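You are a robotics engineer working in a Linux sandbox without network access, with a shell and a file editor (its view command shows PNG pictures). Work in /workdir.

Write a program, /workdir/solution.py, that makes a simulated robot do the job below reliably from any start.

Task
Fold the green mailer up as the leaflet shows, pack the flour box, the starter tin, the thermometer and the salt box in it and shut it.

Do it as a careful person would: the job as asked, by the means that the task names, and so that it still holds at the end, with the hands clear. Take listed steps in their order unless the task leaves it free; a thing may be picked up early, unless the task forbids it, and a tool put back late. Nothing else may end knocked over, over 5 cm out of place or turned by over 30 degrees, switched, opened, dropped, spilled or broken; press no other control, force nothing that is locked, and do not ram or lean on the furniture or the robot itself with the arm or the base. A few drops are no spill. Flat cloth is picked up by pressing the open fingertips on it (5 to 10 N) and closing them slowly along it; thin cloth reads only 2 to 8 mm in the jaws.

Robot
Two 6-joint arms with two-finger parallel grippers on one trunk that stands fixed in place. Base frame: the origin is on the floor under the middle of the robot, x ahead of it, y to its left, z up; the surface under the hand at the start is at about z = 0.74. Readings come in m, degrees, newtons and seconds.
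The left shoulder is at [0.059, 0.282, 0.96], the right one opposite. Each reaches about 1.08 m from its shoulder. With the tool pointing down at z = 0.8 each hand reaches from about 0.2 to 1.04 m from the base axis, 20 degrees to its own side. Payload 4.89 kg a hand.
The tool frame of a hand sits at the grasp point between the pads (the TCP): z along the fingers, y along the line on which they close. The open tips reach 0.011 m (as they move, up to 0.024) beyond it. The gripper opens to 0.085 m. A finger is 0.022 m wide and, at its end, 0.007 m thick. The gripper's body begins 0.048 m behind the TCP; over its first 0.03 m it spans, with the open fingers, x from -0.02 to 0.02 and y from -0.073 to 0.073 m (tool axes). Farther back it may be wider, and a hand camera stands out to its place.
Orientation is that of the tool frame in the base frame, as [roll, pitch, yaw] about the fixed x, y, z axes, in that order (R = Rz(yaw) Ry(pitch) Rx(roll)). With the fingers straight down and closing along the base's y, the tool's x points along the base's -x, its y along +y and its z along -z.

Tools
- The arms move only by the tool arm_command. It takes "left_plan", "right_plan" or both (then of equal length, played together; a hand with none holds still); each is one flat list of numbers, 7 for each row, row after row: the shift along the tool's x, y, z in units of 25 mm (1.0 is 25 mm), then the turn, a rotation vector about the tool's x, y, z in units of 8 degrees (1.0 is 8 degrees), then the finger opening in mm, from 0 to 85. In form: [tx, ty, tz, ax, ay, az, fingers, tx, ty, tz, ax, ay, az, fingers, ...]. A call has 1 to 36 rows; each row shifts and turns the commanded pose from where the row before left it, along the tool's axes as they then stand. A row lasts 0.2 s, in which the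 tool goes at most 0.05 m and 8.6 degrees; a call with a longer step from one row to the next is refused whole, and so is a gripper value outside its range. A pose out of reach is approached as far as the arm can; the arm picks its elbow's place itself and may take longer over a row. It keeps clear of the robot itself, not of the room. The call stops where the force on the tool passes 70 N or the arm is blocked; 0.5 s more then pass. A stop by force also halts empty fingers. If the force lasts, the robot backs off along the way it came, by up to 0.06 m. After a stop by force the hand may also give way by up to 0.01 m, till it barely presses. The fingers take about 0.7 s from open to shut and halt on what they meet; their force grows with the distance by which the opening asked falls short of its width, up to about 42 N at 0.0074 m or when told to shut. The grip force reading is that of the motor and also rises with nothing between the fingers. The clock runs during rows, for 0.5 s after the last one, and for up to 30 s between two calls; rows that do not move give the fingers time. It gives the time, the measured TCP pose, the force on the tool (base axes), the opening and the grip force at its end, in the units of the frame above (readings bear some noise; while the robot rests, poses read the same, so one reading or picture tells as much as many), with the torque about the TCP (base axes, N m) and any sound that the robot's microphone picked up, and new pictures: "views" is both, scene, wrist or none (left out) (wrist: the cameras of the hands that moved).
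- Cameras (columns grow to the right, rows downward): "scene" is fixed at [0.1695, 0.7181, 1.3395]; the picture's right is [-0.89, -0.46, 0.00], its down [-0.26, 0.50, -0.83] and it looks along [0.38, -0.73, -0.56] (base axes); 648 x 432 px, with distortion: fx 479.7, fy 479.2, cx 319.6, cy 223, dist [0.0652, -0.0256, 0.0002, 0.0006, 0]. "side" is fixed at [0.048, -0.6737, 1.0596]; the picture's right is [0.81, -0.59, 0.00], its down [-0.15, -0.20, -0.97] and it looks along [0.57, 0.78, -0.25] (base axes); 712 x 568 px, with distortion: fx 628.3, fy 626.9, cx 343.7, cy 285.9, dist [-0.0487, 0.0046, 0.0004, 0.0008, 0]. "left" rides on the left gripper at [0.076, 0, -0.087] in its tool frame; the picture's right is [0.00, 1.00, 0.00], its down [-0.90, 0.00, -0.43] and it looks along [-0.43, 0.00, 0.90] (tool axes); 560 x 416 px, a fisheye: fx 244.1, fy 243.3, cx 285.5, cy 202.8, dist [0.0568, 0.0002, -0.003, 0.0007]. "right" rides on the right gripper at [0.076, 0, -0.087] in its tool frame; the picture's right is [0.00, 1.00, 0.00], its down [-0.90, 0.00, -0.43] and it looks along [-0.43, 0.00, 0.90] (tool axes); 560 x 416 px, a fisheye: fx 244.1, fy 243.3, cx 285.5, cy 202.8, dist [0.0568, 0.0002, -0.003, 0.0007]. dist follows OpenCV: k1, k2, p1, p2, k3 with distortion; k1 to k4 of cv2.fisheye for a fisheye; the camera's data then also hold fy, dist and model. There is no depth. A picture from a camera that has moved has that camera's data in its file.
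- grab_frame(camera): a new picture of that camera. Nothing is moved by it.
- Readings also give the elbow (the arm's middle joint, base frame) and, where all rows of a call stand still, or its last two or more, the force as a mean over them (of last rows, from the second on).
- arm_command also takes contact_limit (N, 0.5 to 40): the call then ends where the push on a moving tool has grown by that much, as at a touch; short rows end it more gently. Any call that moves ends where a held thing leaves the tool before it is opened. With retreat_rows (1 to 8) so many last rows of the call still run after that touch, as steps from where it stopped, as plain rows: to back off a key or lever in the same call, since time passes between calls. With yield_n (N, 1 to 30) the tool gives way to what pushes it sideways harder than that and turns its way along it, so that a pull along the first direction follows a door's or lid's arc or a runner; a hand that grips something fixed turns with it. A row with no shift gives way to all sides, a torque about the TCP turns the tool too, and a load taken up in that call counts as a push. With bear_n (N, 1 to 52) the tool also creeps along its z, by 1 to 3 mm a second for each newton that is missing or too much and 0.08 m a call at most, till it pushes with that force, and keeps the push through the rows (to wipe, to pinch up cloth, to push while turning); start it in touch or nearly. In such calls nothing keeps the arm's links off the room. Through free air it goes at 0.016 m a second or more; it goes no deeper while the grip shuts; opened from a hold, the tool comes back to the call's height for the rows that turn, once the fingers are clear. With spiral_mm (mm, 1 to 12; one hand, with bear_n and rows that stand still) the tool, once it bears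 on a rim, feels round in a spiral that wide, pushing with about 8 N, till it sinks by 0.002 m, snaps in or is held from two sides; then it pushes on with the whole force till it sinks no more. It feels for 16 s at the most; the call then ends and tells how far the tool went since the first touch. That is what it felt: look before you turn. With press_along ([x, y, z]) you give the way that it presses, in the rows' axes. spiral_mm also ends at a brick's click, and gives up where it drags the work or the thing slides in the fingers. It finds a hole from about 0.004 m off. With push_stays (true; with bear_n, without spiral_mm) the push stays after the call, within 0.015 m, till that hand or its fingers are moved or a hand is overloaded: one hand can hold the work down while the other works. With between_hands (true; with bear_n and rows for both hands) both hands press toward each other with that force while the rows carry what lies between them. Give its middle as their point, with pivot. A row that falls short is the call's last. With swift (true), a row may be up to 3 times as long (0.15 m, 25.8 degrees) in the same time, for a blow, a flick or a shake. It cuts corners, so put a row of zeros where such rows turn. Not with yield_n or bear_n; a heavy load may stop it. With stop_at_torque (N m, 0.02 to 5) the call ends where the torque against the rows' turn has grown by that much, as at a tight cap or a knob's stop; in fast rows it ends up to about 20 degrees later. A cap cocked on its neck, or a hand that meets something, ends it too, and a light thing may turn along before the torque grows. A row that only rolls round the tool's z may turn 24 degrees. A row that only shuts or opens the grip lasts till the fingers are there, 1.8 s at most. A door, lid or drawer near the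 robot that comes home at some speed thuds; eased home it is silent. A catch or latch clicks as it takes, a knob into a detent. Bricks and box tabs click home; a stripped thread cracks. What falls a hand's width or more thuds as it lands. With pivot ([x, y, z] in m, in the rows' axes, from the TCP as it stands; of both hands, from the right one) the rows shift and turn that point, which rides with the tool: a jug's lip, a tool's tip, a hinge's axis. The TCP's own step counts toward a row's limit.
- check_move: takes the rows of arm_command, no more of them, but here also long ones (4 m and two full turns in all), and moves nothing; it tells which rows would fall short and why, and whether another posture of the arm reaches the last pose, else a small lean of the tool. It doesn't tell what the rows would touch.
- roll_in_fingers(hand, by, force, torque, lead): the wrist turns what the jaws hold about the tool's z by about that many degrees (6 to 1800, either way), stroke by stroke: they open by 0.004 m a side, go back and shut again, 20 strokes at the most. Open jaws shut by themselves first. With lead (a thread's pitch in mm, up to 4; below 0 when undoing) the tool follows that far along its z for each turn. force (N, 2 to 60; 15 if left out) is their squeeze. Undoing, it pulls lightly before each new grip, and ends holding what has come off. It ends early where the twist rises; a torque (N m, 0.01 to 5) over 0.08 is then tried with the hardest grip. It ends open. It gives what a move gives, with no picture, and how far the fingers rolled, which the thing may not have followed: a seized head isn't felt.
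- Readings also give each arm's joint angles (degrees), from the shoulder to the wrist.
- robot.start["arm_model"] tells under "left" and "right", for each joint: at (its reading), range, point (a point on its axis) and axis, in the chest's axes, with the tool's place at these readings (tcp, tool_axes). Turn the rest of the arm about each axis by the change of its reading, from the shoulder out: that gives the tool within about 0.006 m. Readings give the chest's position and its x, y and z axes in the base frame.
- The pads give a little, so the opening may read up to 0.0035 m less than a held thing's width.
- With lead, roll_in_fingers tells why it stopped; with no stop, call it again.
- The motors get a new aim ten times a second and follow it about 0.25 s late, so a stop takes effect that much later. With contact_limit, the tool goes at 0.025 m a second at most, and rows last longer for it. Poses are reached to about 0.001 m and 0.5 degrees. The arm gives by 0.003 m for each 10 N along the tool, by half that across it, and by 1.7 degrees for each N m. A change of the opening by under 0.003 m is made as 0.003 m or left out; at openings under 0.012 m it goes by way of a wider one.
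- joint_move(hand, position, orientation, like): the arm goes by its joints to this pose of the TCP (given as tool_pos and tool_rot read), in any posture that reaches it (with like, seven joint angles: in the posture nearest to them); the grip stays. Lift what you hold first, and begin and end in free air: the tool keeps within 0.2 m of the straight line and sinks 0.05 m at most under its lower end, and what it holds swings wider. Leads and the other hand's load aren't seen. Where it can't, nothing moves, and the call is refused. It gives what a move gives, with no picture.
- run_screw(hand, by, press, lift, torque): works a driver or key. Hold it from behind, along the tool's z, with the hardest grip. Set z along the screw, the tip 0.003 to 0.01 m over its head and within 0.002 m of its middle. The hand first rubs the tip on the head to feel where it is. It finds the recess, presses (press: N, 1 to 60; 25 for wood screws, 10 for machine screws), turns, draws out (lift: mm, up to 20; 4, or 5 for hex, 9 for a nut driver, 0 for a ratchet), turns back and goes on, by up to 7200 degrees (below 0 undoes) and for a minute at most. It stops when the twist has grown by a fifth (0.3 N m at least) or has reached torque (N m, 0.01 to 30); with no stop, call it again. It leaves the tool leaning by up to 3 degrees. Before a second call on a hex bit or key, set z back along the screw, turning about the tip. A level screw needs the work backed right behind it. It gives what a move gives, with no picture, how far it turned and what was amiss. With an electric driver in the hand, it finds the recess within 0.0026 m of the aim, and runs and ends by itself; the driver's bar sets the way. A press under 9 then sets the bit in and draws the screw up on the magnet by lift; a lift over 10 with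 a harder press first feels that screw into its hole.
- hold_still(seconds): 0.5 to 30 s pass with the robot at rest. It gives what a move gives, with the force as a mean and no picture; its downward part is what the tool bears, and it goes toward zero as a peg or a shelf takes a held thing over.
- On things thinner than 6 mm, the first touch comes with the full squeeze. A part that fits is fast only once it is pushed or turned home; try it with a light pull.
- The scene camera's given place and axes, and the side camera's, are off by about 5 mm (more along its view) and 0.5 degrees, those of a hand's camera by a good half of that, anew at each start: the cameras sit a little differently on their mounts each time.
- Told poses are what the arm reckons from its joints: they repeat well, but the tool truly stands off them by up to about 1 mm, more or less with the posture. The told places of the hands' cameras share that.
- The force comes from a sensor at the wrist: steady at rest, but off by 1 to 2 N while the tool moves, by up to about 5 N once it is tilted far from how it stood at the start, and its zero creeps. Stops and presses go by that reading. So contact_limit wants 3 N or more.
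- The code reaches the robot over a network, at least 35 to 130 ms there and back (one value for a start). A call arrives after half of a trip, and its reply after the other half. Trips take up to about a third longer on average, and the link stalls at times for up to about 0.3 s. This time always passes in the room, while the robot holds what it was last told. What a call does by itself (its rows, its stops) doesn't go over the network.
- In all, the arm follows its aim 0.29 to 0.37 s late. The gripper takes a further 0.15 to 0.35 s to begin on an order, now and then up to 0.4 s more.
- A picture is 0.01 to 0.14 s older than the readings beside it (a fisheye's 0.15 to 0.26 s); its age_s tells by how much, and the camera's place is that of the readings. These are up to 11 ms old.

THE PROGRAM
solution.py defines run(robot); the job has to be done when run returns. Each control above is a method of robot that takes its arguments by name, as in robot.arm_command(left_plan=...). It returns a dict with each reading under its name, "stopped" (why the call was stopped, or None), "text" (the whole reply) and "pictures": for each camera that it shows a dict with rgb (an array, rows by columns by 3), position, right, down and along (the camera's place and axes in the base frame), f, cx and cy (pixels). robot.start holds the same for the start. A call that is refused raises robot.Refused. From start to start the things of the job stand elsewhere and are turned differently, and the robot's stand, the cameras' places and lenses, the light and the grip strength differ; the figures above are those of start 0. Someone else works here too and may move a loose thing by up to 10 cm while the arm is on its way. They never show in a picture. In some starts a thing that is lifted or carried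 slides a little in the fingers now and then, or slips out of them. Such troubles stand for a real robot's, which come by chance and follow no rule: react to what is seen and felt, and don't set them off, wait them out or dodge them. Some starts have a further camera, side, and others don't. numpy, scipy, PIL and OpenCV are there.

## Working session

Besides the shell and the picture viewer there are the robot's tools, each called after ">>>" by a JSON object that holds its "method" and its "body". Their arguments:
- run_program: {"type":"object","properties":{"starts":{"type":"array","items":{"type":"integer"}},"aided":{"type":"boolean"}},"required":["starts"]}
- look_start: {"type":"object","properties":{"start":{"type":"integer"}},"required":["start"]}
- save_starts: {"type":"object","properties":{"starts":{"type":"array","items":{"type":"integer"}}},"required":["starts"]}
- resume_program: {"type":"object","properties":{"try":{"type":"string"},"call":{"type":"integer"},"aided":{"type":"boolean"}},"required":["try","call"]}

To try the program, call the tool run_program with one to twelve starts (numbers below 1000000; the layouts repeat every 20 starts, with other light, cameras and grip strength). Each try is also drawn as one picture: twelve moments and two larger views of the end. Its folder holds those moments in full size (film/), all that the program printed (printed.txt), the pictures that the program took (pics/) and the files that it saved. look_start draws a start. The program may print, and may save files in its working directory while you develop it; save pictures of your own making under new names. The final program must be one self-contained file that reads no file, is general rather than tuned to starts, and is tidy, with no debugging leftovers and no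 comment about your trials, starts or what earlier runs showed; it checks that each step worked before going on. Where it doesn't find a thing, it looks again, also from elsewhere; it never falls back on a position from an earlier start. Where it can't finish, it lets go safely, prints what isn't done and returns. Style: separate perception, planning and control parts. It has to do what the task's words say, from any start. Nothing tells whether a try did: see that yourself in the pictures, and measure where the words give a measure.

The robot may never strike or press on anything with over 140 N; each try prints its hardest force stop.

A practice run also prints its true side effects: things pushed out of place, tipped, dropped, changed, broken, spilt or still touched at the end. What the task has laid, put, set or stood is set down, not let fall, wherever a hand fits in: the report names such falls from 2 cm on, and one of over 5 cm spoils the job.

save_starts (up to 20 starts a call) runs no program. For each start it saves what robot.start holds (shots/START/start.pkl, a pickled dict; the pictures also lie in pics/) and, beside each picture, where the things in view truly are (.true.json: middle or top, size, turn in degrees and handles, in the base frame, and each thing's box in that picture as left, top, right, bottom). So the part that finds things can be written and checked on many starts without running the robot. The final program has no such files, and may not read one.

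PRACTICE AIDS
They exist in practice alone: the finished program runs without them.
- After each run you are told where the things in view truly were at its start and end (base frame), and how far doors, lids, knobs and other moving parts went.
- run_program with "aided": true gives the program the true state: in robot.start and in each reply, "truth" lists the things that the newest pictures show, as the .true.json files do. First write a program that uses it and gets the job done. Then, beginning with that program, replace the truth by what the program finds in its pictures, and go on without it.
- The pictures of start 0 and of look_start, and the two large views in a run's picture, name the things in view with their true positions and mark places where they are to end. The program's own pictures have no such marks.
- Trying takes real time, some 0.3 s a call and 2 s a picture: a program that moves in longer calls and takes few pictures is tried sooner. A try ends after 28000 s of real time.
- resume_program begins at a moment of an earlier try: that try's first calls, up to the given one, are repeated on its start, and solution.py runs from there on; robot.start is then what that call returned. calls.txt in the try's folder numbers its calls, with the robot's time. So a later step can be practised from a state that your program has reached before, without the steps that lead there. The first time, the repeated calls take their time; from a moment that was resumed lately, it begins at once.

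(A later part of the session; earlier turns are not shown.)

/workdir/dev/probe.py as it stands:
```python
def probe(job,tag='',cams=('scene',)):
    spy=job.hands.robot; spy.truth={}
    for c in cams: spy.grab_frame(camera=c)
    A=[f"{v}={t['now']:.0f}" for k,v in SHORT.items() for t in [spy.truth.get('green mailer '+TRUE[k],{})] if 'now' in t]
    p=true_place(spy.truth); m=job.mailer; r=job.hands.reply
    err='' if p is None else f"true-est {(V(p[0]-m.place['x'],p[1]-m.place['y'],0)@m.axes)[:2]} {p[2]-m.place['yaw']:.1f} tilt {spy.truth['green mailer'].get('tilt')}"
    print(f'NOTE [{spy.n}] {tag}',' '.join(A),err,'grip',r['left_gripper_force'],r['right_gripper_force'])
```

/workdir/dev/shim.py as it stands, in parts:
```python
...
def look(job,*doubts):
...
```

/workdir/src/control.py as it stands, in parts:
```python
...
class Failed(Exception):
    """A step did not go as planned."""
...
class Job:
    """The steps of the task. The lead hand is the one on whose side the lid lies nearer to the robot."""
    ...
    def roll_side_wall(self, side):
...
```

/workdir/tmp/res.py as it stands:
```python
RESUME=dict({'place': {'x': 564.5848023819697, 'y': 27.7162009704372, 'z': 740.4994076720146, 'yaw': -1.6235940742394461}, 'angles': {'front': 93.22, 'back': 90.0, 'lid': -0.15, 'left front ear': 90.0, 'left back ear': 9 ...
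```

View /workdir/tmp/a.png

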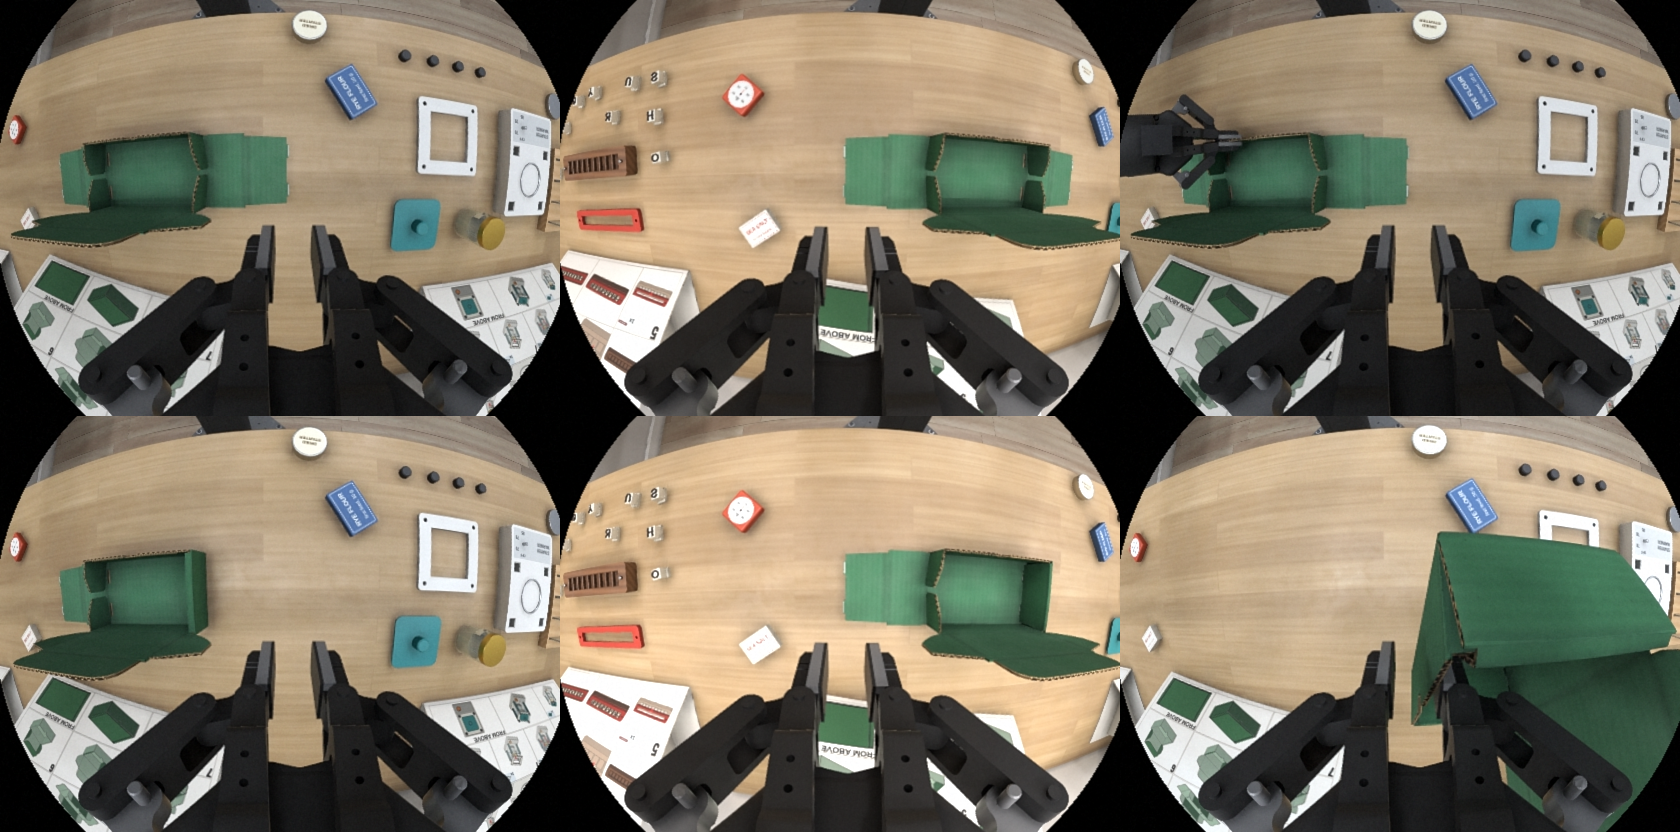

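```bash
cd /workdir && cat dev/probe.py; cat dev/mkres.py; cat dev/shim.py; cat nt
```

```text
def probe(job,tag='',cams=('scene',)):
    spy=job.hands.robot; spy.truth={}
    for c in cams: spy.grab_frame(camera=c)
    A=[f"{v}={t['now']:.0f}" for k,v in SHORT.items() for t in [spy.truth.get('green mailer '+TRUE[k],{})] if 'now' in t]
    p=true_place(spy.truth); m=job.mailer; r=job.hands.reply
    err='' if p is None else f"true-est {(V(p[0]-m.place['x'],p[1]-m.place['y'],0)@m.axes)[:2]} {p[2]-m.place['yaw']:.1f} tilt {spy.truth['green mailer'].get('tilt')}"
    print(f'NOTE [{spy.n}] {tag}',' '.join(A),err,'grip',r['left_gripper_force'],r['right_gripper_force'])
#!/usr/bin/env python3
# mkres.py RUN CALL [extra.py...] : dev build that resumes at the LOOK with this call number
import sys,glob,subprocess
run,call=sys.argv[1],int(sys.argv[2])
l=next(x for x in open(glob.glob(f'runs/{run}*')[0]+'/log.txt') if x.strip().startswith(f'STATE {call} '))
s=l.strip().split(' ',2)[2]
open('tmp/res.py','w').write(f'RESUME=dict({s},call={call})\n'+''.join(open(f).read() for f in sys.argv[3:]))
subprocess.run(['./mk','dev','tmp/res.py'])


# ================= DEV SHIM
import builtins as _b, traceback as _tb
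_LOG=open('log.txt','w')
def print(*a):
    _b.print(*a,file=_LOG,flush=True)
    if str(a[0]).startswith(('FAILED','Stopped','The mailer')): _b.print(*a)
np.set_printoptions(precision=1, suppress=True, linewidth=200)
SHORT={'front':'F','back':'B','lid':'L','tuck':'T',**{f'{h} {n}':h[0]+t for h in HAND.values() for n,t in (('front ear','fe'),('back ear','be'),('outer','o'),('top','t'),('inner','i'),('wing','w'))}}
TRUE={'front':'front wall','back':'back wall','lid':'lid','tuck':'tuck flap',**{f'{h} {n}':f'{h} {t}' for h in HAND.values() for n,t in (('front ear','front ear'),('back ear','back ear'),('outer','outer wall'),('top','wall top'),('inner','inner wall'),('wing','lid wing'))}}
class Spy:
    def __init__(s,r): s.r=r; s.n=0; s.truth={}; s.start=r.start; s.Refused=r.Refused; s.t=0; s.peak=0; s.job=None
    def __getattr__(s,name):
        def f(**k):
            s.n+=1; rep=getattr(s.r,name)(**k); s.t=rep.get('time_s',s.t)
            for t in rep.get('truth') or []: s.truth[t['name']]=t
            if name=='check_move': print('   check:',rep['text'][:300])
            if name=='arm_command':
                extra=[l[:200] for l in rep['text'].split('\n') if not l.startswith(('left_','right_','chest','time_s','left joints','right joints','stopped','stops so far'))]
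                why=rep['stopped']
                if extra or why: print(f'   [{s.n}]',extra or '',(why or '')[:70])
                if VERBOSE and s.job: print(f'     [{s.n}]',' '.join(f"{h[0]} {s.job.mailer.from_base((V(*rep[h+'_tool_pos'])*1000,np.eye(3),0))[0]} F{V(*rep[h+'_contact_force'])@s.job.mailer.axes} g{rep[h+'_opening']*1000:.1f}" for h in HAND.values() if h+'_plan' in k))
            return rep
        return f
VERBOSE=1
def true_place(T):
    m=T.get('green mailer')
    if not m: return None
    piv={'front wall':(-54.3,0),'back wall':(54.3,0),'left outer wall':(0,94),'right outer wall':(0,-94)}
    P=[(V(0,0),m['centre'])]+[(V(*q),T['green mailer '+k]['pivot']) for k,q in piv.items() if 'pivot' in T.get('green mailer '+k,{})]
    a=np.array([complex(*p[0]) for p in P]); w=np.array([complex(*p[1][:2])*1000 for p in P])
    y0=np.exp(1j*np.radians(m['yaw']+90)); y0*=np.sign(y0.real); r=np.sum((w-w.mean())*np.conj(a-a.mean()))+y0*12000; r/=abs(r)
    o=(w-a*r).mean(); return V(o.real,o.imag,np.degrees(np.angle(r)))
SUPPORT=[]
_locate=locate
def locate(*a):
    q=_locate(*a); SUPPORT.append(q); return q
_look=Job.look
def look(job,*doubts):
    spy=job.hands.robot; spy.truth={}; SUPPORT.clear()
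    try: _look(job,*doubts)
    finally:
        m=job.mailer; T=spy.truth; p=true_place(T)
        err='' if p is None else f"err {(V(m.place['x']-p[0],m.place['y']-p[1],0)@m.axes)[:2]} {m.place['yaw']-p[2]:.1f}"
        A=[]
        for k,v in SHORT.items():
            t=T.get('green mailer '+TRUE[k],{}).get('now'); e=m.angles[k]
            if abs(e)>2 or (t is not None and abs(t)>2): A.append(f'{v}={e:.0f}'+('' if t is None else f'/{t:.0f}'))
        print(f"LOOK [{spy.n}] t{spy.t:.0f} q {np.round(SUPPORT,2).tolist()} at {m.place['x']:.1f} {m.place['y']:.1f} {m.place['yaw']:.1f} {err} |",' '.join(A))
        print('      STATE',spy.n,repr(dict(place={k:float(v) for k,v in m.place.items()},angles={k:round(float(v),2) for k,v in m.angles.items() if v},lead=job.lead,done=sorted(job.done),
              eyes={s:(np.round(e.error,3).tolist(),np.round(e.table_colour,1).tolist()) for s,e in job.hands.eyes.items()},aim={s:(a[0].tolist(),a[1].tolist(),float(a[2])) for s,a in job.hands.aim.items()})))
Job.look=look
def _traced(name):
    f=getattr(Job,name)
    def g(job,*a):
        spy=job.hands.robot; print(f'DO [{spy.n}] {name}',*[getattr(x,'name',x) for x in a if not callable(x) and not isinstance(x,np.ndarray) and type(x) is not tuple])
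        try: return f(job,*a)
        except Failed as e: print(f'FAILED [{spy.n}] {name}: {e}'); raise
    setattr(Job,name,g)
for _n in ('crease_front','crease_back','raise_wall','slide_into_reach','slide','fold_ears','right_back_wall','roll_side_wall','fold_wing','crease_lid','tuck_in','press_lid_home','pack'): _traced(_n)
_sight=Job.sight
def sight(job,view,item,around,span):
    f=_sight(job,view,item,around,span); t=job.hands.robot.truth.get(item.name); m=job.mailer
    print(f'   sight {item.name} span {span}:',f and (f.centre[:2],round(f.yaw)),'true',t and (((V(*t['centre'])*1000-m.origin)@m.axes),round(t['yaw']-m.place['yaw']),t['tilt']))
    return f
Job.sight=sight
RESUME=None
_run=run
_init=Job.__init__
def init(job,robot):
    robot.job=job
    if RESUME: robot.start=dict(robot.start,pictures={h:{'rgb':np.full((416,560,3),100,np.uint8)} for h in HAND.values()})
    _init(job,robot)
    if RESUME:
        R=RESUME; job.mailer.place.update(R['place']); job.mailer.angles.update(R['angles']); job.lead=R['lead']; job.done=set(R['done'])
        for s in HAND:
            job.hands.eyes[s].error[:]=R['eyes'][s][0]; job.hands.eyes[s].table_colour=V(*R['eyes'][s][1]); a=R['aim'][s]; job.hands.aim[s]=(V(*a[0]),np.array(a[1]),a[2])
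        robot.n=R['call']; job.find_mailer=job.look
Job.__init__=init
def run(robot):
    try: _run(Spy(robot))
    except Exception: print('FAILED',_tb.format_exc()[-900:])
#!/bin/bash
# ./nt RUN : probe notes with the preceding move
python3 - $1 "${2:-B|[lr][fb]e|[lr][oti]}" <<'P'
import sys,glob,re
for d in sorted(glob.glob(f'runs/{sys.argv[1]}*')):
    last=''
    for l in open(d+'/log.txt'):
        l=re.sub(r'\s+',' ',l.strip())
        if re.match(r'\[\d+\] [lr] \[',l): last=l.split(' ',1)[1]
        elif l.startswith('NOTE'): print(re.sub(r' ('+sys.argv[2]+r')=\S+| grip.*','',l[5:]),'|',last)
        elif l.startswith(('FAILED','LOOK','DO','Stopped')) or 'heard' in l or 'stopped' in l: print(l[:200])
P
```

```bash
cd /workdir && cat src/geo.py src/see.py
```

```text
"""Folds the green mailer, packs the four things in it and shuts it.

Lengths are in millimetres and angles in degrees. A pose is (TCP, rotation, opening). A side is 1 (left) or -1 (right).
The mailer's frame has its origin on the table under the middle of the base, x toward the lid and z up.
"""
import copy
import re
from collections import namedtuple
from contextlib import suppress

import cv2
import numpy as np
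from scipy.spatial import cKDTree
from scipy.spatial.transform import Rotation

HAND = {1: 'left', -1: 'right'}
UP = np.array([0.0, 0.0, 1.0])
TABLE = 740.0


# ---------------------------------------------------------------- geometry

def V(*values):
    return np.array(values, float)


def unit(v):
    return np.asarray(v, float) / np.linalg.norm(v)


def sin(degrees):
    return np.sin(np.radians(degrees))


def cos(degrees):
    return np.cos(np.radians(degrees))


def turn(*vector):
    """Rotation matrix of a rotation vector in degrees."""
    return cv2.Rodrigues(np.radians(V(*vector)))[0]


def rotation_vector(R):
    return Rotation.from_matrix(R).as_rotvec(degrees=True)


def attitude(spin=0, lean_x=0, lean_y=0):
    """Fingers down, spun about the vertical, then with the wrist leaning toward +x and +y."""
    return turn(-lean_y, lean_x, 0) @ turn(0, 0, spin) @ np.diag([-1.0, 1.0, -1.0])


def tip_length(gap):
    """How far the fingertips reach beyond the TCP at this opening."""
    return np.sqrt(57.5 ** 2 - (gap / 2 - 6) ** 2) - 33


def tip_at(point, R, gap, x=0, y=0):
    """Pose (TCP, rotation, opening) that puts the point (x, y) of the fingertips' plane at `point`."""
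    return np.asarray(point, float) - R @ V(x, y, tip_length(gap)), R, gap


def shifted(pose, x=0, y=0, z=0):
    return pose[0] + V(x, y, z), pose[1], pose[2]


def backed(pose, distance):
    """The pose drawn back along the fingers."""
    return pose[0] - pose[1][:, 2] * distance, pose[1], pose[2]


def opened(pose, gap):
    return pose[0], pose[1], gap


def separation(a, b):
    """The distance and the angle between two poses."""
    return V(np.linalg.norm(b[0] - a[0]), np.linalg.norm(rotation_vector(a[1].T @ b[1])))


def outline_points(polygon, spacing):
    polygon = np.asarray(polygon, float)
    return np.vstack([np.linspace(a, b, int(np.linalg.norm(b - a) / spacing) + 2)[:-1]
                      for a, b in zip(polygon, np.roll(polygon, -1, 0))])


def finger_parts(gap, side):
    """Surface points of one finger, of its outer link and of its inner link, in the tool frame."""
    g, z = gap / 2, tip_length(gap)
    knuckle = np.interp(gap, [0, 85], [61, 73])
    parts = [(11, 1.5, [(g, z), (g + 7, z), (g + 7, z - 6), (g + 14, z - 12), (g + 14, z - 37), (g, z - 37)]),
             (14, 4, [(g, z - 37), (g + 14, z - 30), (g + 31, z - 48), (knuckle, -62), (knuckle - 5, -80), (35, -85)]),
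             (19, 4, [(g + 2, z - 42), (g + 12, z - 42), (19, -77), (7, -77)])]
    return [np.vstack([np.c_[np.full(len(p), x), side * p[:, 0], p[:, 1]] for x in (-half, 0, half)])
            for half, spacing, polygon in parts for p in [outline_points(polygon, spacing)]]


def finger_points(gap, sides=(1, -1)):
    return np.vstack([part for side in sides for part in finger_parts(gap, side)])


def body_points():
    """Surface points of the gripper's body, the wrist and the camera in the tool frame."""
    ring = np.array([(cos(a), sin(a)) for a in range(0, 360, 15)])
    shells = [(28, -66), (38, -78)] + [(40, z) for z in range(-90, -150, -12)] + [(45, z) for z in range(-150, -300, -15)]
    camera = [(x, y, z) for x in (45, 70, 95) for y in (-22, 0, 22) for z in (-80, -100, -120)]
    plug = [(-65, y, z) for y in (-15, 15) for z in (-75, -105)]
    palm = [(x, y, -48) for x in (-20, 20) for y in (-26, 0, 26)]
    return np.vstack([np.c_[r * ring, np.full(len(ring), z)] for r, z in shells] + [camera, plug, palm])


BODY = body_points()


def hand_points(pose):
    p, R, gap = pose
    return p + np.vstack([finger_points(gap), BODY]) @ R.T


CARD = 3.0


def mailer_panels():
    """name: (parent, point of the crease, direction away from the crease, outline), as the blank lies flat."""
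    def box(x0, x1, y0, y1):
        return [(x0, y0), (x1, y0), (x1, y1), (x0, y1)]
    notch = [(-112.5 + 10.7 * sin(a), 11 * cos(a)) for a in range(0, 181, 30)]
    tuck = [(217.5, 77.5)] + [(248 + 21.5 * sin(a), 56 + 21.5 * cos(a)) for a in range(0, 91, 15)]
    ear = [(58, 92), (58, 136), (62, 140), (94.5, 140), (108.5, 117), (110.2, 92)]
    wing = [(115, 82.5), (116.3, 92), (119.5, 99), (127, 108.3), (137.5, 117.6), (160, 131.3), (193.8, 131.3), (212, 82.5)]
    panels = {
        'base': (None, (54.3, 0), (-1, 0), box(-54.3, 54.3, -94, 94)),
        'front': ('base', (-54.3, 0), (-1, 0), [(-54.3, -92), (-54.3, 92), (-112.5, 92)] + notch + [(-112.5, -92)]),
        'back': ('base', (54.3, 0), (1, 0), box(54.3, 112.5, -92, 92)),
        'lid': ('back', (112.5, 0), (1, 0), box(112.5, 217.5, -82.5, 82.5)),
        'tuck': ('lid', (217.5, 0), (1, 0), tuck + [(x, -y) for x, y in tuck[::-1]])}
    for side, tag in HAND.items():
        for name, parent, y, outline in (
                ('front ear', 'front', 92, [(-x, y) for x, y in ear]),
                ('back ear', 'back', 92, ear),
                ('wing', 'lid', 82.5, wing),
                ('outer', 'base', 94, box(-55.3, 55.3, 94, 152.7)),
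                ('top', tag + ' outer', 151.2, box(-51.5, 51.5, 151.2, 158.7)),
                ('inner', tag + ' top', 158.7, [(-51, 158.7), (51, 158.7), (48.4, 214.5), (-48.4, 214.5)])):
            panels[f'{tag} {name}'] = (parent, (0, side * y), (0, side), [(a, side * b) for a, b in outline])
    return panels


PANELS = mailer_panels()
BUILT = {'front': 90, 'back': 90, **{f'{tag} {name}': 90 for tag in HAND.values()
                                     for name in ('front ear', 'back ear', 'outer', 'top', 'inner')}}

# Each thing goes into the mailer on its `side`, `offset` from the middle and `level` above the base.
# `tilt` leans the hand away from the side wall while it sets the thing down.
Item = namedtuple('Item', 'name colour length width height round side offset level tilt')
ITEMS = (Item('flour box', 'blue', 70, 46, 17, False, 1, 33, 0, 7),
         Item('starter tin', 'white', 51, 51, 18, True, 1, 36, 17, 4),
         Item('thermometer', 'red', 48, 48, 17, False, -1, 32, 0, 7),
         Item('salt box', 'white', 55, 38, 17, False, -1, 32, 17, 0))


def panel_frames(angles):
    """For each panel, the (R, t) that takes a point of the flat blank to its place in the mailer's frame."""
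    frames = {None: (np.eye(3), np.zeros(3))}
    for name, (parent, crease, away, _) in PANELS.items():
        R, t = frames[parent]
        if angles.get(name):
            fold, crease = turn(*(V(away[1], -away[0], 0) * angles[name])), V(*crease, CARD / 2)
            R, t = R @ fold, t + R @ (crease - fold @ crease)
        frames[name] = R, t
    return frames


def on_panel(name, angles, flat):
    R, t = panel_frames(angles)[name]
    return np.asarray(flat, float) @ R.T + t


def within(polygon, points):
    """Which of the 2-D points lie inside the polygon."""
    a = np.asarray(polygon, float)
    b = np.roll(a, -1, 0)
    x, y = points[:, :1], points[:, 1:2]
    crossing = (a[:, 1] > y) != (b[:, 1] > y)
    return (crossing & (x < a[:, 0] + (y - a[:, 1]) * (b[:, 0] - a[:, 0]) / (b[:, 1] - a[:, 1] + 1e-9))).sum(1) % 2 == 1


def behind(names, angles, spot, R, gap=0, side=0, extra=0):
    """Pose in which a finger (side 0: both), aimed at this spot of the flat blank, just touches the panels' outside."""
    names = [names] if isinstance(names, str) else names
    Q, t = panel_frames(angles)[names[0]]
    pose = tip_at(Q @ V(*spot, 0) + t, R, gap, y=side * (gap / 2 + 3.5))
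    fingers = finger_points(gap, (side,) if side else (1, -1))
    flat = (pose[0] + fingers @ R.T - t) @ Q
    depth = flat[np.any([within(PANELS[name][3], flat) for name in names], 0), 2]
    return pose[0] - Q[:, 2] * ((depth.max() if len(depth) else 0) - extra), R, gap


# ---------------------------------------------------------------- perception

class Mailer:
    """Where the mailer is taken to be, and how far each crease is folded."""

    def __init__(self, x, y, yaw):
        self.place = {'x': x, 'y': y, 'z': TABLE, 'yaw': yaw}
        self.angles = dict.fromkeys(PANELS, 0.0)

    @property
    def origin(self):
        return V(self.place['x'], self.place['y'], self.place['z'])

    @property
    def axes(self):
        return turn(0, 0, self.place['yaw'])

    def to_base(self, pose):
        return self.origin + self.axes @ pose[0], self.axes @ pose[1], pose[2]

    def from_base(self, pose):
        return (pose[0] - self.origin) @ self.axes, self.axes.T @ pose[1], pose[2]

    def frames(self):
        """Rotations and shifts, panel by panel, from the flat blank to the base frame."""
        frames, axes = panel_frames(self.angles), self.axes
        return (axes @ np.array([frames[name][0] for name in PANELS]),
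                self.origin + np.array([frames[name][1] for name in PANELS]) @ axes.T)

    def carry(self, panels, flat):
        """Base-frame places of points of the flat blank, each on the panel with that index."""
        R, t = self.frames()
        return np.einsum('nij,nj->ni', R[panels], flat) + t[panels]


def border_table():
    """Points round all panels: the panel's index, the point, and the way along the border."""
    borders = [outline_points(outline, 5) for *_, outline in PANELS.values()]
    along = np.vstack([np.roll(border, -1, 0) - border for border in borders])
    panels = np.concatenate([np.full(len(border), i) for i, border in enumerate(borders)])
    return panels, np.vstack(borders), along


BORDER = border_table()


class Eye:
    """What has been learnt of one hand's camera: the table's colour in it, and how far its mount is off."""

    def __init__(self, picture):
        pixels = picture['rgb'][20:220, 120:440].reshape(-1, 3).astype(float)
        wood = (pixels[:, 0] > pixels[:, 1]) & (pixels[:, 1] > 1.08 * pixels[:, 2])
        self.table_colour = np.median(pixels[wood] if wood.any() else pixels, 0)
        self.error = np.zeros(6)


class View:
    """One picture of a hand's camera, with colours measured against the table's."""

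    def __init__(self, picture, eye, pose, other_hand):
        self.eye, self.picture = eye, picture
        self.position = np.asarray(picture['position'], float) * 1000
        self.axes = np.array([picture['right'], picture['down'], picture['along']], float)
        self.colour = (cv2.GaussianBlur(picture['rgb'].astype(np.float32), (0, 0), 0.7) + 3) / np.float32(eye.table_colour + 3)
        self.open = self.unhidden(pose, other_hand)
        green_over_red, blue_over_green = hues(self.colour)
        self.green = (green_over_red > 0.3) & (blue_over_green < 0.22)
        self.vote = np.where(self.green, 1, -1) * self.open

    def unhidden(self, own_hand, other_hand):
        """Pixels that lie in the lens's circle and are covered by neither hand."""
        mask = np.zeros(self.colour.shape[:2], np.uint8)
        cv2.circle(mask, (round(self.picture['cx']), round(self.picture['cy'])), 272, 1, -1)
        for (p, R, gap), body in ((own_hand, BODY[(np.hypot(*BODY[:, :2].T) < 39) & (BODY[:, 2] < -60)]), (other_hand, BODY)):
            for part in [body] + [part for side in HAND for part in finger_parts(gap, side)]:
                cv2.fillConvexPoly(mask, cv2.convexHull(np.int32(self.project(p + part @ R.T))), 0)
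        return cv2.erode(mask, np.ones((13, 13), np.uint8), borderValue=0) > 0

    def project(self, points):
        error, picture = self.eye.error, self.picture
        local = ((points - self.position) @ self.axes.T - error[:3]) @ turn(*error[3:])
        radius = np.hypot(local[..., 0], local[..., 1]) + 1e-9
        angle = np.minimum(np.arctan2(radius, local[..., 2]), 1.7)
        bent = angle * np.polyval([*picture['dist'][::-1], 1], angle ** 2)
        return local[..., :2] * (bent / radius)[..., None] * (picture['f'], picture['fy']) + (picture['cx'], picture['cy'])

    def visible_border(self, mailer):
        """The border points on those faces of the panels that are turned to the camera."""
        panels, points, _ = BORDER
        R, t = mailer.frames()
        inner_face = np.einsum('ni,ni->n', self.position - t, R[:, :, 2]) > CARD / 2
        return np.c_[points, CARD * inner_face[panels]]

    def cover(self, mailer):
        """The pixels that the mailer would fill."""
        panels = BORDER[0]
        pixels = np.int32(16 * self.project(mailer.carry(panels, self.visible_border(mailer))))
        mask = np.zeros(self.colour.shape[:2], np.uint8)
        for i in range(len(PANELS)):
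            cv2.fillPoly(mask, [pixels[panels == i]], 1, shift=4)
        return mask

    def from_above(self, centre, span, step=1.0):
        """Colours and visibility of a level square round a point; columns run along x, rows along y."""
        offsets = np.arange(-span, span + 1, step)
        pixels = self.project(centre + np.dstack([*np.meshgrid(offsets, offsets), np.zeros((len(offsets),) * 2)]))
        return sample(self.colour, pixels), sample(self.open, pixels) > 0.99


def hues(colour):
    """How much greener than red, and bluer than green, a colour is than the table's."""
    logs = np.log(np.maximum(colour, 1e-3))
    return logs[..., 1] - logs[..., 0], logs[..., 2] - logs[..., 1]


def sample(image, pixels):
    """Interpolated values of the image at a 2-D array of pixels; zero outside it."""
    return cv2.remap(np.float32(image), np.float32(pixels), None, cv2.INTER_LINEAR)


def silhouette_edges(view, mailer, reach):
    """Matches points of the mailer's silhouette with the nearest end of the green across it.

    Gives their panels, places on the blank, normals in the picture and matched pixels, and how many were sought.
    """
    panels, _, along = BORDER
    flat = view.visible_border(mailer) + np.c_[along / 2, np.zeros(len(along))]
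    pixels = view.project(mailer.carry(panels, flat))
    tangent = view.project(mailer.carry(panels, flat + np.c_[along / 10, np.zeros(len(along))])) - pixels
    normal = tangent[:, ::-1] * (1, -1) / (np.linalg.norm(tangent, axis=1, keepdims=True) + 1e-9)

    def across(image, distances):
        return sample(image, pixels[:, None] + normal[:, None] * np.asarray(distances, float)[:, None])

    covered = across(view.cover(mailer), (-5, -2.5, 2.5, 5))
    balance = covered @ (1, 1, -1, -1)
    normal *= np.where(balance < 0, -1, 1)[:, None]
    sought = (np.abs(balance) > 1.9) & (across(view.open, (-3, 0, 3)).min(1) > 0.99)
    distances = np.arange(-reach - 3, reach + 3.1, 0.5)
    greenness = across(view.colour[..., 1] - view.colour[..., 0], distances)
    green, clear = across(view.green, distances) > 0.5, across(view.open, distances) > 0.99
    fall = greenness[:, :-2] - greenness[:, 2:]
    before, peak, after = fall[:, 4:-6], fall[:, 5:-5], fall[:, 6:-4]
    edge = (peak > before) & (peak >= after) & (peak > 0.012) & green[:, 1:-11] & ~green[:, 11:-1] & clear[:, 11:-1]
    nearest = np.argmax(edge * peak / (1 + np.abs(distances[6:-6]) / 3), 1)
    rows = np.flatnonzero(sought & edge.any(1))
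    before, peak, after = (values[rows, nearest[rows]] for values in (before, peak, after))
    offset = distances[6:-6][nearest[rows]] + 0.25 * (after - before) / (2 * peak - before - after)
    return panels[rows], flat[rows], normal[rows], pixels[rows] + normal[rows] * offset[:, None], sought.sum()


def fit(views, mailer, creases=(), cameras=False, reaches=(16, 10, 6, 4, 3, 3)):
    """Moves the mailer's place, these creases and perhaps the cameras' mounts till its silhouette fits the views.

    Gives, for each view, the share of the silhouette that then lies on an edge of the green.
    """
    unknowns = [(mailer.place, 'x', 30), (mailer.place, 'y', 30), (mailer.place, 'yaw', 15)]
    unknowns += [(mailer.angles, name, 6) for name in creases]
    if cameras:
        unknowns += [(eye.error, i, 2.5 if i < 3 else 0.3) for eye in {view.eye for view in views} for i in range(6)]
    spread = np.array([sigma for *_, sigma in unknowns])
    moved = np.zeros(len(unknowns))
    for reach in reaches:
        edges = [silhouette_edges(view, mailer, reach) for view in views]

        def misses():
            return np.concatenate([np.sum((view.project(mailer.carry(panels, flat)) - pixels) * normal, 1)
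                                   for view, (panels, flat, normal, pixels, _) in zip(views, edges)])

        miss, slopes = misses(), []
        for holder, key, _ in unknowns:
            holder[key] += 0.05
            slopes.append((misses() - miss) / 0.05)
            holder[key] -= 0.05
        slopes, step = np.array(slopes).T, np.zeros(len(unknowns))
        for _ in range(5):
            weighted = slopes.T / (1 + ((miss + slopes @ step) / (reach / 3)) ** 2)
            step = -np.linalg.solve(weighted @ slopes + np.diag(spread ** -2.0), weighted @ miss + moved / spread ** 2)
        for (holder, key, _), change in zip(unknowns, step):
            holder[key] += change
        moved += step
    close = np.split(np.abs(misses()) < 1.5, np.cumsum([len(edge[0]) for edge in edges]))
    return [hits.sum() / max(edge[-1], 20) for hits, edge in zip(close, edges)]


def search(views, mailer, span, swing):
    """Puts the mailer, folded as it is, where most of it falls on green, within this distance and turn of its place."""
    panels, points, _ = BORDER
    middles = np.array([points[panels == i].mean(0) for i in range(len(PANELS))])
    inner = np.c_[0.85 * points + 0.15 * middles[panels], np.full(len(points), CARD / 2)]
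    shape = ((mailer.carry(panels, inner) - mailer.origin) @ mailer.axes)[::7]
    votes = [cv2.GaussianBlur(np.float32(view.vote), (0, 0), 3) for view in views]
    for span, swing, steps in ((span, swing, round(span / 9) + 1), (18, 7, 7)):
        offsets = np.linspace(-span, span, steps)
        places = mailer.origin + np.array([(x, y, 0) for x in offsets for y in offsets])
        yaws = mailer.place['yaw'] + np.linspace(-swing, swing, max(round(swing / 4), 5))
        scores = [sum(sample(vote, view.project(places[:, None] + shape @ turn(0, 0, yaw).T)).sum(1)
                      for view, vote in zip(views, votes)) for yaw in yaws]
        best_yaw, best_place = np.unravel_index(np.argmax(scores), np.shape(scores))
        mailer.place.update(x=places[best_place, 0], y=places[best_place, 1], yaw=yaws[best_yaw])


def agreement(views, mailer):
    """Green pixels less other pixels in the area that the mailer would fill."""
    return sum(np.sum(view.vote * view.cover(mailer)) for view in views)


def choose(views, mailer, choices):
    """Folds some creases in that one of these ways which agrees best with the views; in doubt, they stay as they are."""
    choices, scores = [{name: mailer.angles[name] for name in choices[0]}, *choices], []
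    for angles in choices:
        mailer.angles.update(angles)
        scores.append(agreement(views, mailer) - 60 * (angles != choices[0]))
    mailer.angles.update(choices[int(np.argmax(scores))])


def loose_creases(mailer):
    """The creases whose angles can be measured. One that stands at exactly 90 degrees is locked."""
    angles = mailer.angles
    hidden = ('ear', 'wing') if angles['lid'] > 20 else ('ear',)
    return [name for name, angle in angles.items()
            if angle != 90 and (angle > 10 and not name.endswith(hidden) or name == 'lid' and angles['back'] == 90)]


def locate(views, mailer, doubts):
    """Brings the mailer's place and angles into line with the views, and tells how well they then fit."""
    def refined(trial):
        fit(views, trial, reaches=(16, 10, 6))
        for choices in doubts:
            choose(views, trial, choices)
        return np.mean(fit(views, trial, loose_creases(trial))), trial

    def after_search():
        trial = copy.deepcopy(mailer)
        search(views, trial, 130, 36)
        return refined(trial)

    support, best = refined(copy.deepcopy(mailer))
    if support < 0.6:
        support, best = max((support, best), after_search(), key=lambda result: result[0])
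    mailer.place, mailer.angles = best.place, best.angles
    return support


def displaced(earlier, view, mailer):
    """Whether the view shows the mailer clearly elsewhere than an earlier view of the same camera did."""
    then, now = copy.deepcopy(mailer), copy.deepcopy(mailer)
    fit([earlier], then)
    if fit([view], now)[0] < 0.4:
        search([view], now, 130, 36)
        fit([view], now)
    shift = np.linalg.norm(now.origin - then.origin) + 1.5 * abs(now.place['yaw'] - then.place['yaw'])
    return shift > 7 and agreement([view], now) > 1.03 * agreement([view], then)


def table_colour(view, mailer):
    """The usual colour in the picture at some distance round the flat blank."""
    cover = view.cover(mailer)
    ring = cv2.dilate(cover, np.ones((51, 51), np.uint8)) > cv2.dilate(cover, np.ones((21, 21), np.uint8))
    return np.median(view.picture['rgb'][ring & view.open], 0)


Sighting = namedtuple('Sighting', 'centre yaw')


def item_mask(colour, item):
    green_over_red, blue_over_green = hues(colour)
    if item.colour == 'blue':
        return (green_over_red > 0.18) & (blue_over_green > np.maximum(0.27, green_over_red - 0.2))
    if item.colour == 'red':
        return green_over_red < -0.22
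    table = cv2.medianBlur(np.uint8(np.clip(colour[..., 2] * 100, 0, 255)), 121) / 100
    return (colour[..., 2] > 1.2 * table) & (blue_over_green > 0.05) & (np.abs(green_over_red - 0.05) < 0.25)


def patches(mask):
    """Convex hulls of the mask's patches, each alone and joined with its close neighbours."""
    for bridge in (5, 25):
        count, labels, boxes, _ = cv2.connectedComponentsWithStats(cv2.dilate(mask, np.ones((bridge, bridge), np.uint8)))
        for label, (x, y, width, height, _) in list(enumerate(boxes))[1:count]:
            window = np.s_[y:y + height, x:x + width]
            yield cv2.convexHull(cv2.findNonZero(mask[window] * (labels[window] == label))) + np.int32((x, y))


def find_item(view, item, around, span):
    """Where the item stands, if its top lies within this (x, y) distance of a point at the top's height; else None."""
    half = np.max(span) + 60
    colour, seen = view.from_above(around, half)
    mask = cv2.medianBlur(np.uint8(item_mask(colour, item) & seen), 3)
    best, least = None, 15
    for hull in patches(mask):
        middle, (length, width), yaw = cv2.minAreaRect(hull)
        filled = cv2.contourArea(hull) / max(length * width, 1)
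        middle = around[:2] - half + middle
        if item.colour != 'white':
            flank = (view.position[:2] - middle) * item.height / 2 / (view.position[2] - around[2])
            middle -= flank / 2
            length, width = (length, width) - np.abs(flank @ turn(0, 0, yaw)[:2, :2])
        if length < width:
            length, width, yaw = width, length, yaw + 90
        misfit = abs(length - item.length) + abs(width - item.width) + 35 * abs(filled - (0.8 if item.round else 0.94))
        ring = V(*middle, around[2]) + [(item.length / 2 + 25) * V(cos(a), sin(a), 0) for a in range(0, 360, 10)]
        if misfit < least and np.all(np.abs(middle - around[:2]) <= span) and clutter(view, ring) < 0.6:
            best, least = Sighting(V(*middle, around[2] - item.height), yaw), misfit
    return best


def clutter(view, points):
    """The share of these points, taken level with the things' tops, at which the view doesn't show bare table."""
    green_over_red, blue_over_green = hues(sample(view.colour, view.project(points)[None]))
    return np.mean((np.abs(green_over_red) > 0.15) | (np.abs(blue_over_green) > 0.1))
```

```bash
cd /workdir && cat > tmp/p1.py <<'E'
_go=Job.go
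STATE={'on':False}
def go(job,side,*poses,**o):
    r=_go(job,side,*poses,**o)
    if STATE['on']: probe(job,'',('scene','left') if side==-1 else ('scene','right'))
    return r
Job.go=go
def build(job):
    STATE['on']=True
    job.roll_side_wall(1)
    STATE['on']=False
    job.look()
    raise Failed('end')
Job.build=build
Job.give_up=lambda job:None
E
python3 dev/mkres.py 058_start131 167 dev/probe.py tmp/p1.py; ls runs | tail -3
```

```text
058_start134
058_start137
058_start139
```

>>> {"method": "resume_program", "body": {"try": "058_start131", "call": 167, "aided": true}}

```text
start 131: the program ran to its end; ended at 435 s after 56 calls; force stops 0; side effects: none; picture: runs/059_start131/film.png
truly, at the start (base frame, m): green mailer middle [0.54, 0.008, 0.741], turned -71.0 degrees; flour box middle [0.486, 0.314, 0.748], turned -147.0 degrees; green mailer inside top [0.543, 0.009, 0.743], turned -71.0 degrees; starter tin middle [0.385, 0.254, 0.749], turned -99.0 degrees; thermometer middle [0.487, -0.36, 0.748], turned 47.0 degrees; salt box middle [0.688, -0.338, 0.748], turned 123.0 degrees; green mailer right inner wall middle [0.599, -0.169, 0.741], turned to 0.0 degrees (shut 90.0, open 0.0); green mailer right wall top middle [0.589, -0.139, 0.741], turned to 0.0 degrees (shut 90.0, open 0.0); green mailer right front ear middle [0.499, -0.126, 0.741], turned to -0.0 degrees (shut 90.0, open 0.0); green mailer right outer wall middle [0.579, -0.108, 0.741], turned to -0.0 degrees (shut 90.0, open 0.0); letter o block middle [0.572, -0.515, 0.753], turned -170.0 degrees; green mailer left inner wall middle [0.48, 0.185, 0.741], turned to 0.0 degrees (shut 90.0, open 0.0); letter h block middle [0.502, -0.525, 0.753],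 turned -87.0 degrees; green mailer left back ear middle [0.581, 0.142, 0.741], turned to 0.0 degrees (shut 90.0, open 0.0); green mailer left wall top middle [0.49, 0.155, 0.741], turned to 0.0 degrees (shut 90.0, open 0.0); green mailer right back ear middle [0.653, -0.073, 0.741], turned to 0.0 degrees (shut 90.0, open 0.0)
truly, at the end (base frame, m): green mailer middle [0.603, 0.005, 0.741], turned -90.0 degrees; flour box middle [0.486, 0.314, 0.748], turned -147.0 degrees; green mailer inside top [0.607, 0.005, 0.743], turned -90.0 degrees; starter tin middle [0.385, 0.254, 0.749], turned -99.0 degrees; thermometer middle [0.487, -0.36, 0.748], turned 47.0 degrees; salt box middle [0.688, -0.338, 0.748], turned 123.0 degrees; green mailer right lid wing middle [0.657, -0.098, 0.853], turned to 0.1 degrees (shut 90.0, open 0.0); green mailer left lid wing middle [0.657, 0.108, 0.853], turned to 1.2 degrees (shut 90.0, open 0.0); green mailer tuck flap middle [0.656, 0.005, 0.93], turned to 1.1 degrees (shut 90.0, open 0.0); green mailer left wall top middle [0.604, 0.096, 0.8], turned to 87.9 degrees (shut 90.0, open 0.0); green mailer right inner wall middle [0.603, -0.181, 0.743], turned to 0.6 degrees (shut 90.0, open 0.0); green mailer right back ear middle [0.634, -0.086, 0.769], turned to 85.2 degrees (shut 90.0, open 0.0); green mailer left outer wall middle [0.604, 0.099, 0.771], turned to 89.5 degrees (shut 90.0, open 0.0); green mailer left back ear middle [0.634, 0.096, 0.769], turned to 89.5 degrees (shut 90.0, open 0.0); green mailer lid middle [0.657, 0.005, 0.852], turned to 1.0 degrees (shut 90.0, open 0.0); green mailer left inner wall middle [0.604, 0.092, 0.771], turned to 91.4 degrees (shut 90.0, open 0.0)
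truly, parts that move: green mailer right inner wall turns from 90 (shut) to 0 (open) degrees: 0 at the start, 0 to 0.9 on the way, 0.6 at the end; green mailer right wall top turns from 90 (shut) to 0 (open) degrees: 0 at the start, -0.8 to 0.1 on the way, 0.1 at the end; green mailer right front ear turns from 90 (shut) to 0 (open) degrees: -0 at the start, -69.8 to 147.5 on the way, 82.2 at the end; green mailer right outer wall turns from 90 (shut) to 0 (open) degrees: -0 at the start, -0 to 13.5 on the way, 0.9 at the end; green mailer left inner wall turns from 90 (shut) to 0 (open) degrees: 0 at the start, 0 to 110.4 on the way, 91.4 at the end; green mailer left back ear turns from 90 (shut) to 0 (open) degrees: 0 at the start, -74.6 to 149.3 on the way, 89.5 at the end; green mailer left wall top turns from 90 (shut) to 0 (open) degrees: 0 at the start, 0 to 98.2 on the way, 87.9 at the end; green mailer right back ear turns from 90 (shut) to 0 (open) degrees: 0 at the start, -74.6 to 152.3 on the way, 85.2 at the end
Stopped: end. Not done: fold it up, pack it, shut it.
```

```bash
cd /workdir && ./nt 059 'XX' | cut -c1-260
```

```text
LOOK [171] t373 q [0.82] at 603.3 7.0 -0.1 err [0.3 1. ] -0.1 | F=92 B=93 lfe=80 lbe=80/84 rfe=80 rbe=80/85
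DO [171] roll_side_wall 1
[174] F=90 B=92 L=1 T=1 rfe=82 rbe=85 ro=0 rt=-1 ri=1 rw=0 true-est [-0.3 -0.8] 0.1 tilt 0 | r [-54.3 -71.2 93.8] F[ 0.9 -0.7 0.7] g43.9
[177] F=90 B=92 L=1 lfe=82 rfe=82 rbe=85 ro=0 rt=-1 ri=1 rw=0 true-est [-0.3 -0.8] 0.1 tilt 0 | r [-53.8 -47.4 55.8] F[ 0.6 -0.4 1.4] g43.9
[180] F=90 B=92 L=1 lfe=82 rfe=82 rbe=85 ro=0 rt=-1 ri=1 rw=0 true-est [-0.3 -0.8] 0.1 tilt 0 | r [-54. -47.7 55.7] F[ 0.4 -0.1 1.3] g2.9
[185] F=90 B=92 L=1 lfe=82 li=0 rfe=82 rbe=85 ro=0 rt=-1 rw=0 true-est [-0.3 -0.8] 0.1 tilt 0 | l [-11.7 253.5 143.9] F[ 0.7 -2.6 3.7] g0.0
[189] F=90 B=92 L=1 lo=0 lt=0 li=0 rfe=82 rbe=86 ro=14 rt=0 true-est [-0.1 -3.8] -0.0 tilt 14 | l [-11.4 212.6 43.9] F[ 1.5 -3.3 3.5] g0.0
[192] F=91 B=91 L=1 lfe=82 lo=18 lt=7 li=6 rfe=82 rbe=85 ro=1 true-est [ 0.5 -1. ] -0.0 tilt 1 | r [-53.8 -47.7 56.1] F[ 1. -0.8 1.5] g2.9
[195] F=90 L=1 lfe=89 lbe=89 lo=87 lt=86 li=11 lw=1 rfe=82 rbe=85 true-est [-0.2 -1.4] 0.1 tilt 0 | l [-12.5 75.8 82.1] F[ 0.4 -1. 2.9] g42.5
[198] F=90 B=90 lfe=89 lbe=89 lo=88 lt=98 li=42 lw=1 rfe=82 rbe=85 true-est [-0.3 -1.5] 0.0 tilt 0 | l [-11.8 75.5 45.6] F[ 0.3 -1.1 3.5] g42.7
[201] F=92 lfe=90 lbe=90 lo=90 lt=70 li=110 lw=1 rfe=82 rbe=85 ro=1 true-est [0.5 1. ] 0.3 tilt 3 | l [-13.2 90. 50.1] F[ 1.7 -4.5 -5.3] g9.1
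[204] F=91 lfe=90 lbe=90 lo=90 lt=70 li=110 lw=1 rfe=82 rbe=85 ro=1 true-est [ 0. -0.3] -0.1 tilt 0 | l [-11.7 89.4 43.6] F[-2. -5. 20.9] g9.1
[207] F=90 lfe=90 lbe=90 lo=90 lt=75 li=104 lw=1 rfe=82 rbe=85 ro=1 true-est [ 0. -1.3] -0.1 tilt 0 | l [-12.2 90.1 42.2] F[ 0.4 -0.7 0.9] g30.0
[210] F=90 lfe=90 lbe=90 lo=90 lt=76 li=104 lw=1 rfe=82 rbe=85 ro=1 true-est [ 0. -1.3] -0.1 tilt 0 | l [ -3.1 90.6 106.6] F[-0.3 -0.6 0.9] g0.0
[213] F=90 lfe=90 lbe=90 lo=90 lt=76 li=103 lw=1 rfe=82 rbe=85 ro=1 true-est [ 0. -1.3] -0.1 tilt 0 | l [-3.2 90.2 92.5] F[-0.4 -0.7 1.7] g0.0
[214] ['heard: click, click']
[216] F=90 lfe=90 lbe=90 lo=90 lt=88 li=91 lw=1 rfe=82 rbe=85 ro=1 true-est [ 0. -1.3] -0.1 tilt 0 | l [-3.3 89.9 92.1] F[ 0.1 -1. 0.8] g0.0
LOOK [223] t435 q [0.7] at 604.1 4.3 -0.3 err [ 0.8 -1.1] -0.1 | F=93/90 B=90 lfe=90/90 lbe=90/90 lo=90/90 lt=90/88 li=90/91 rfe=80/82 rbe=80/85
Stopped: end. Not done: fold it up, pack it, shut it.
```

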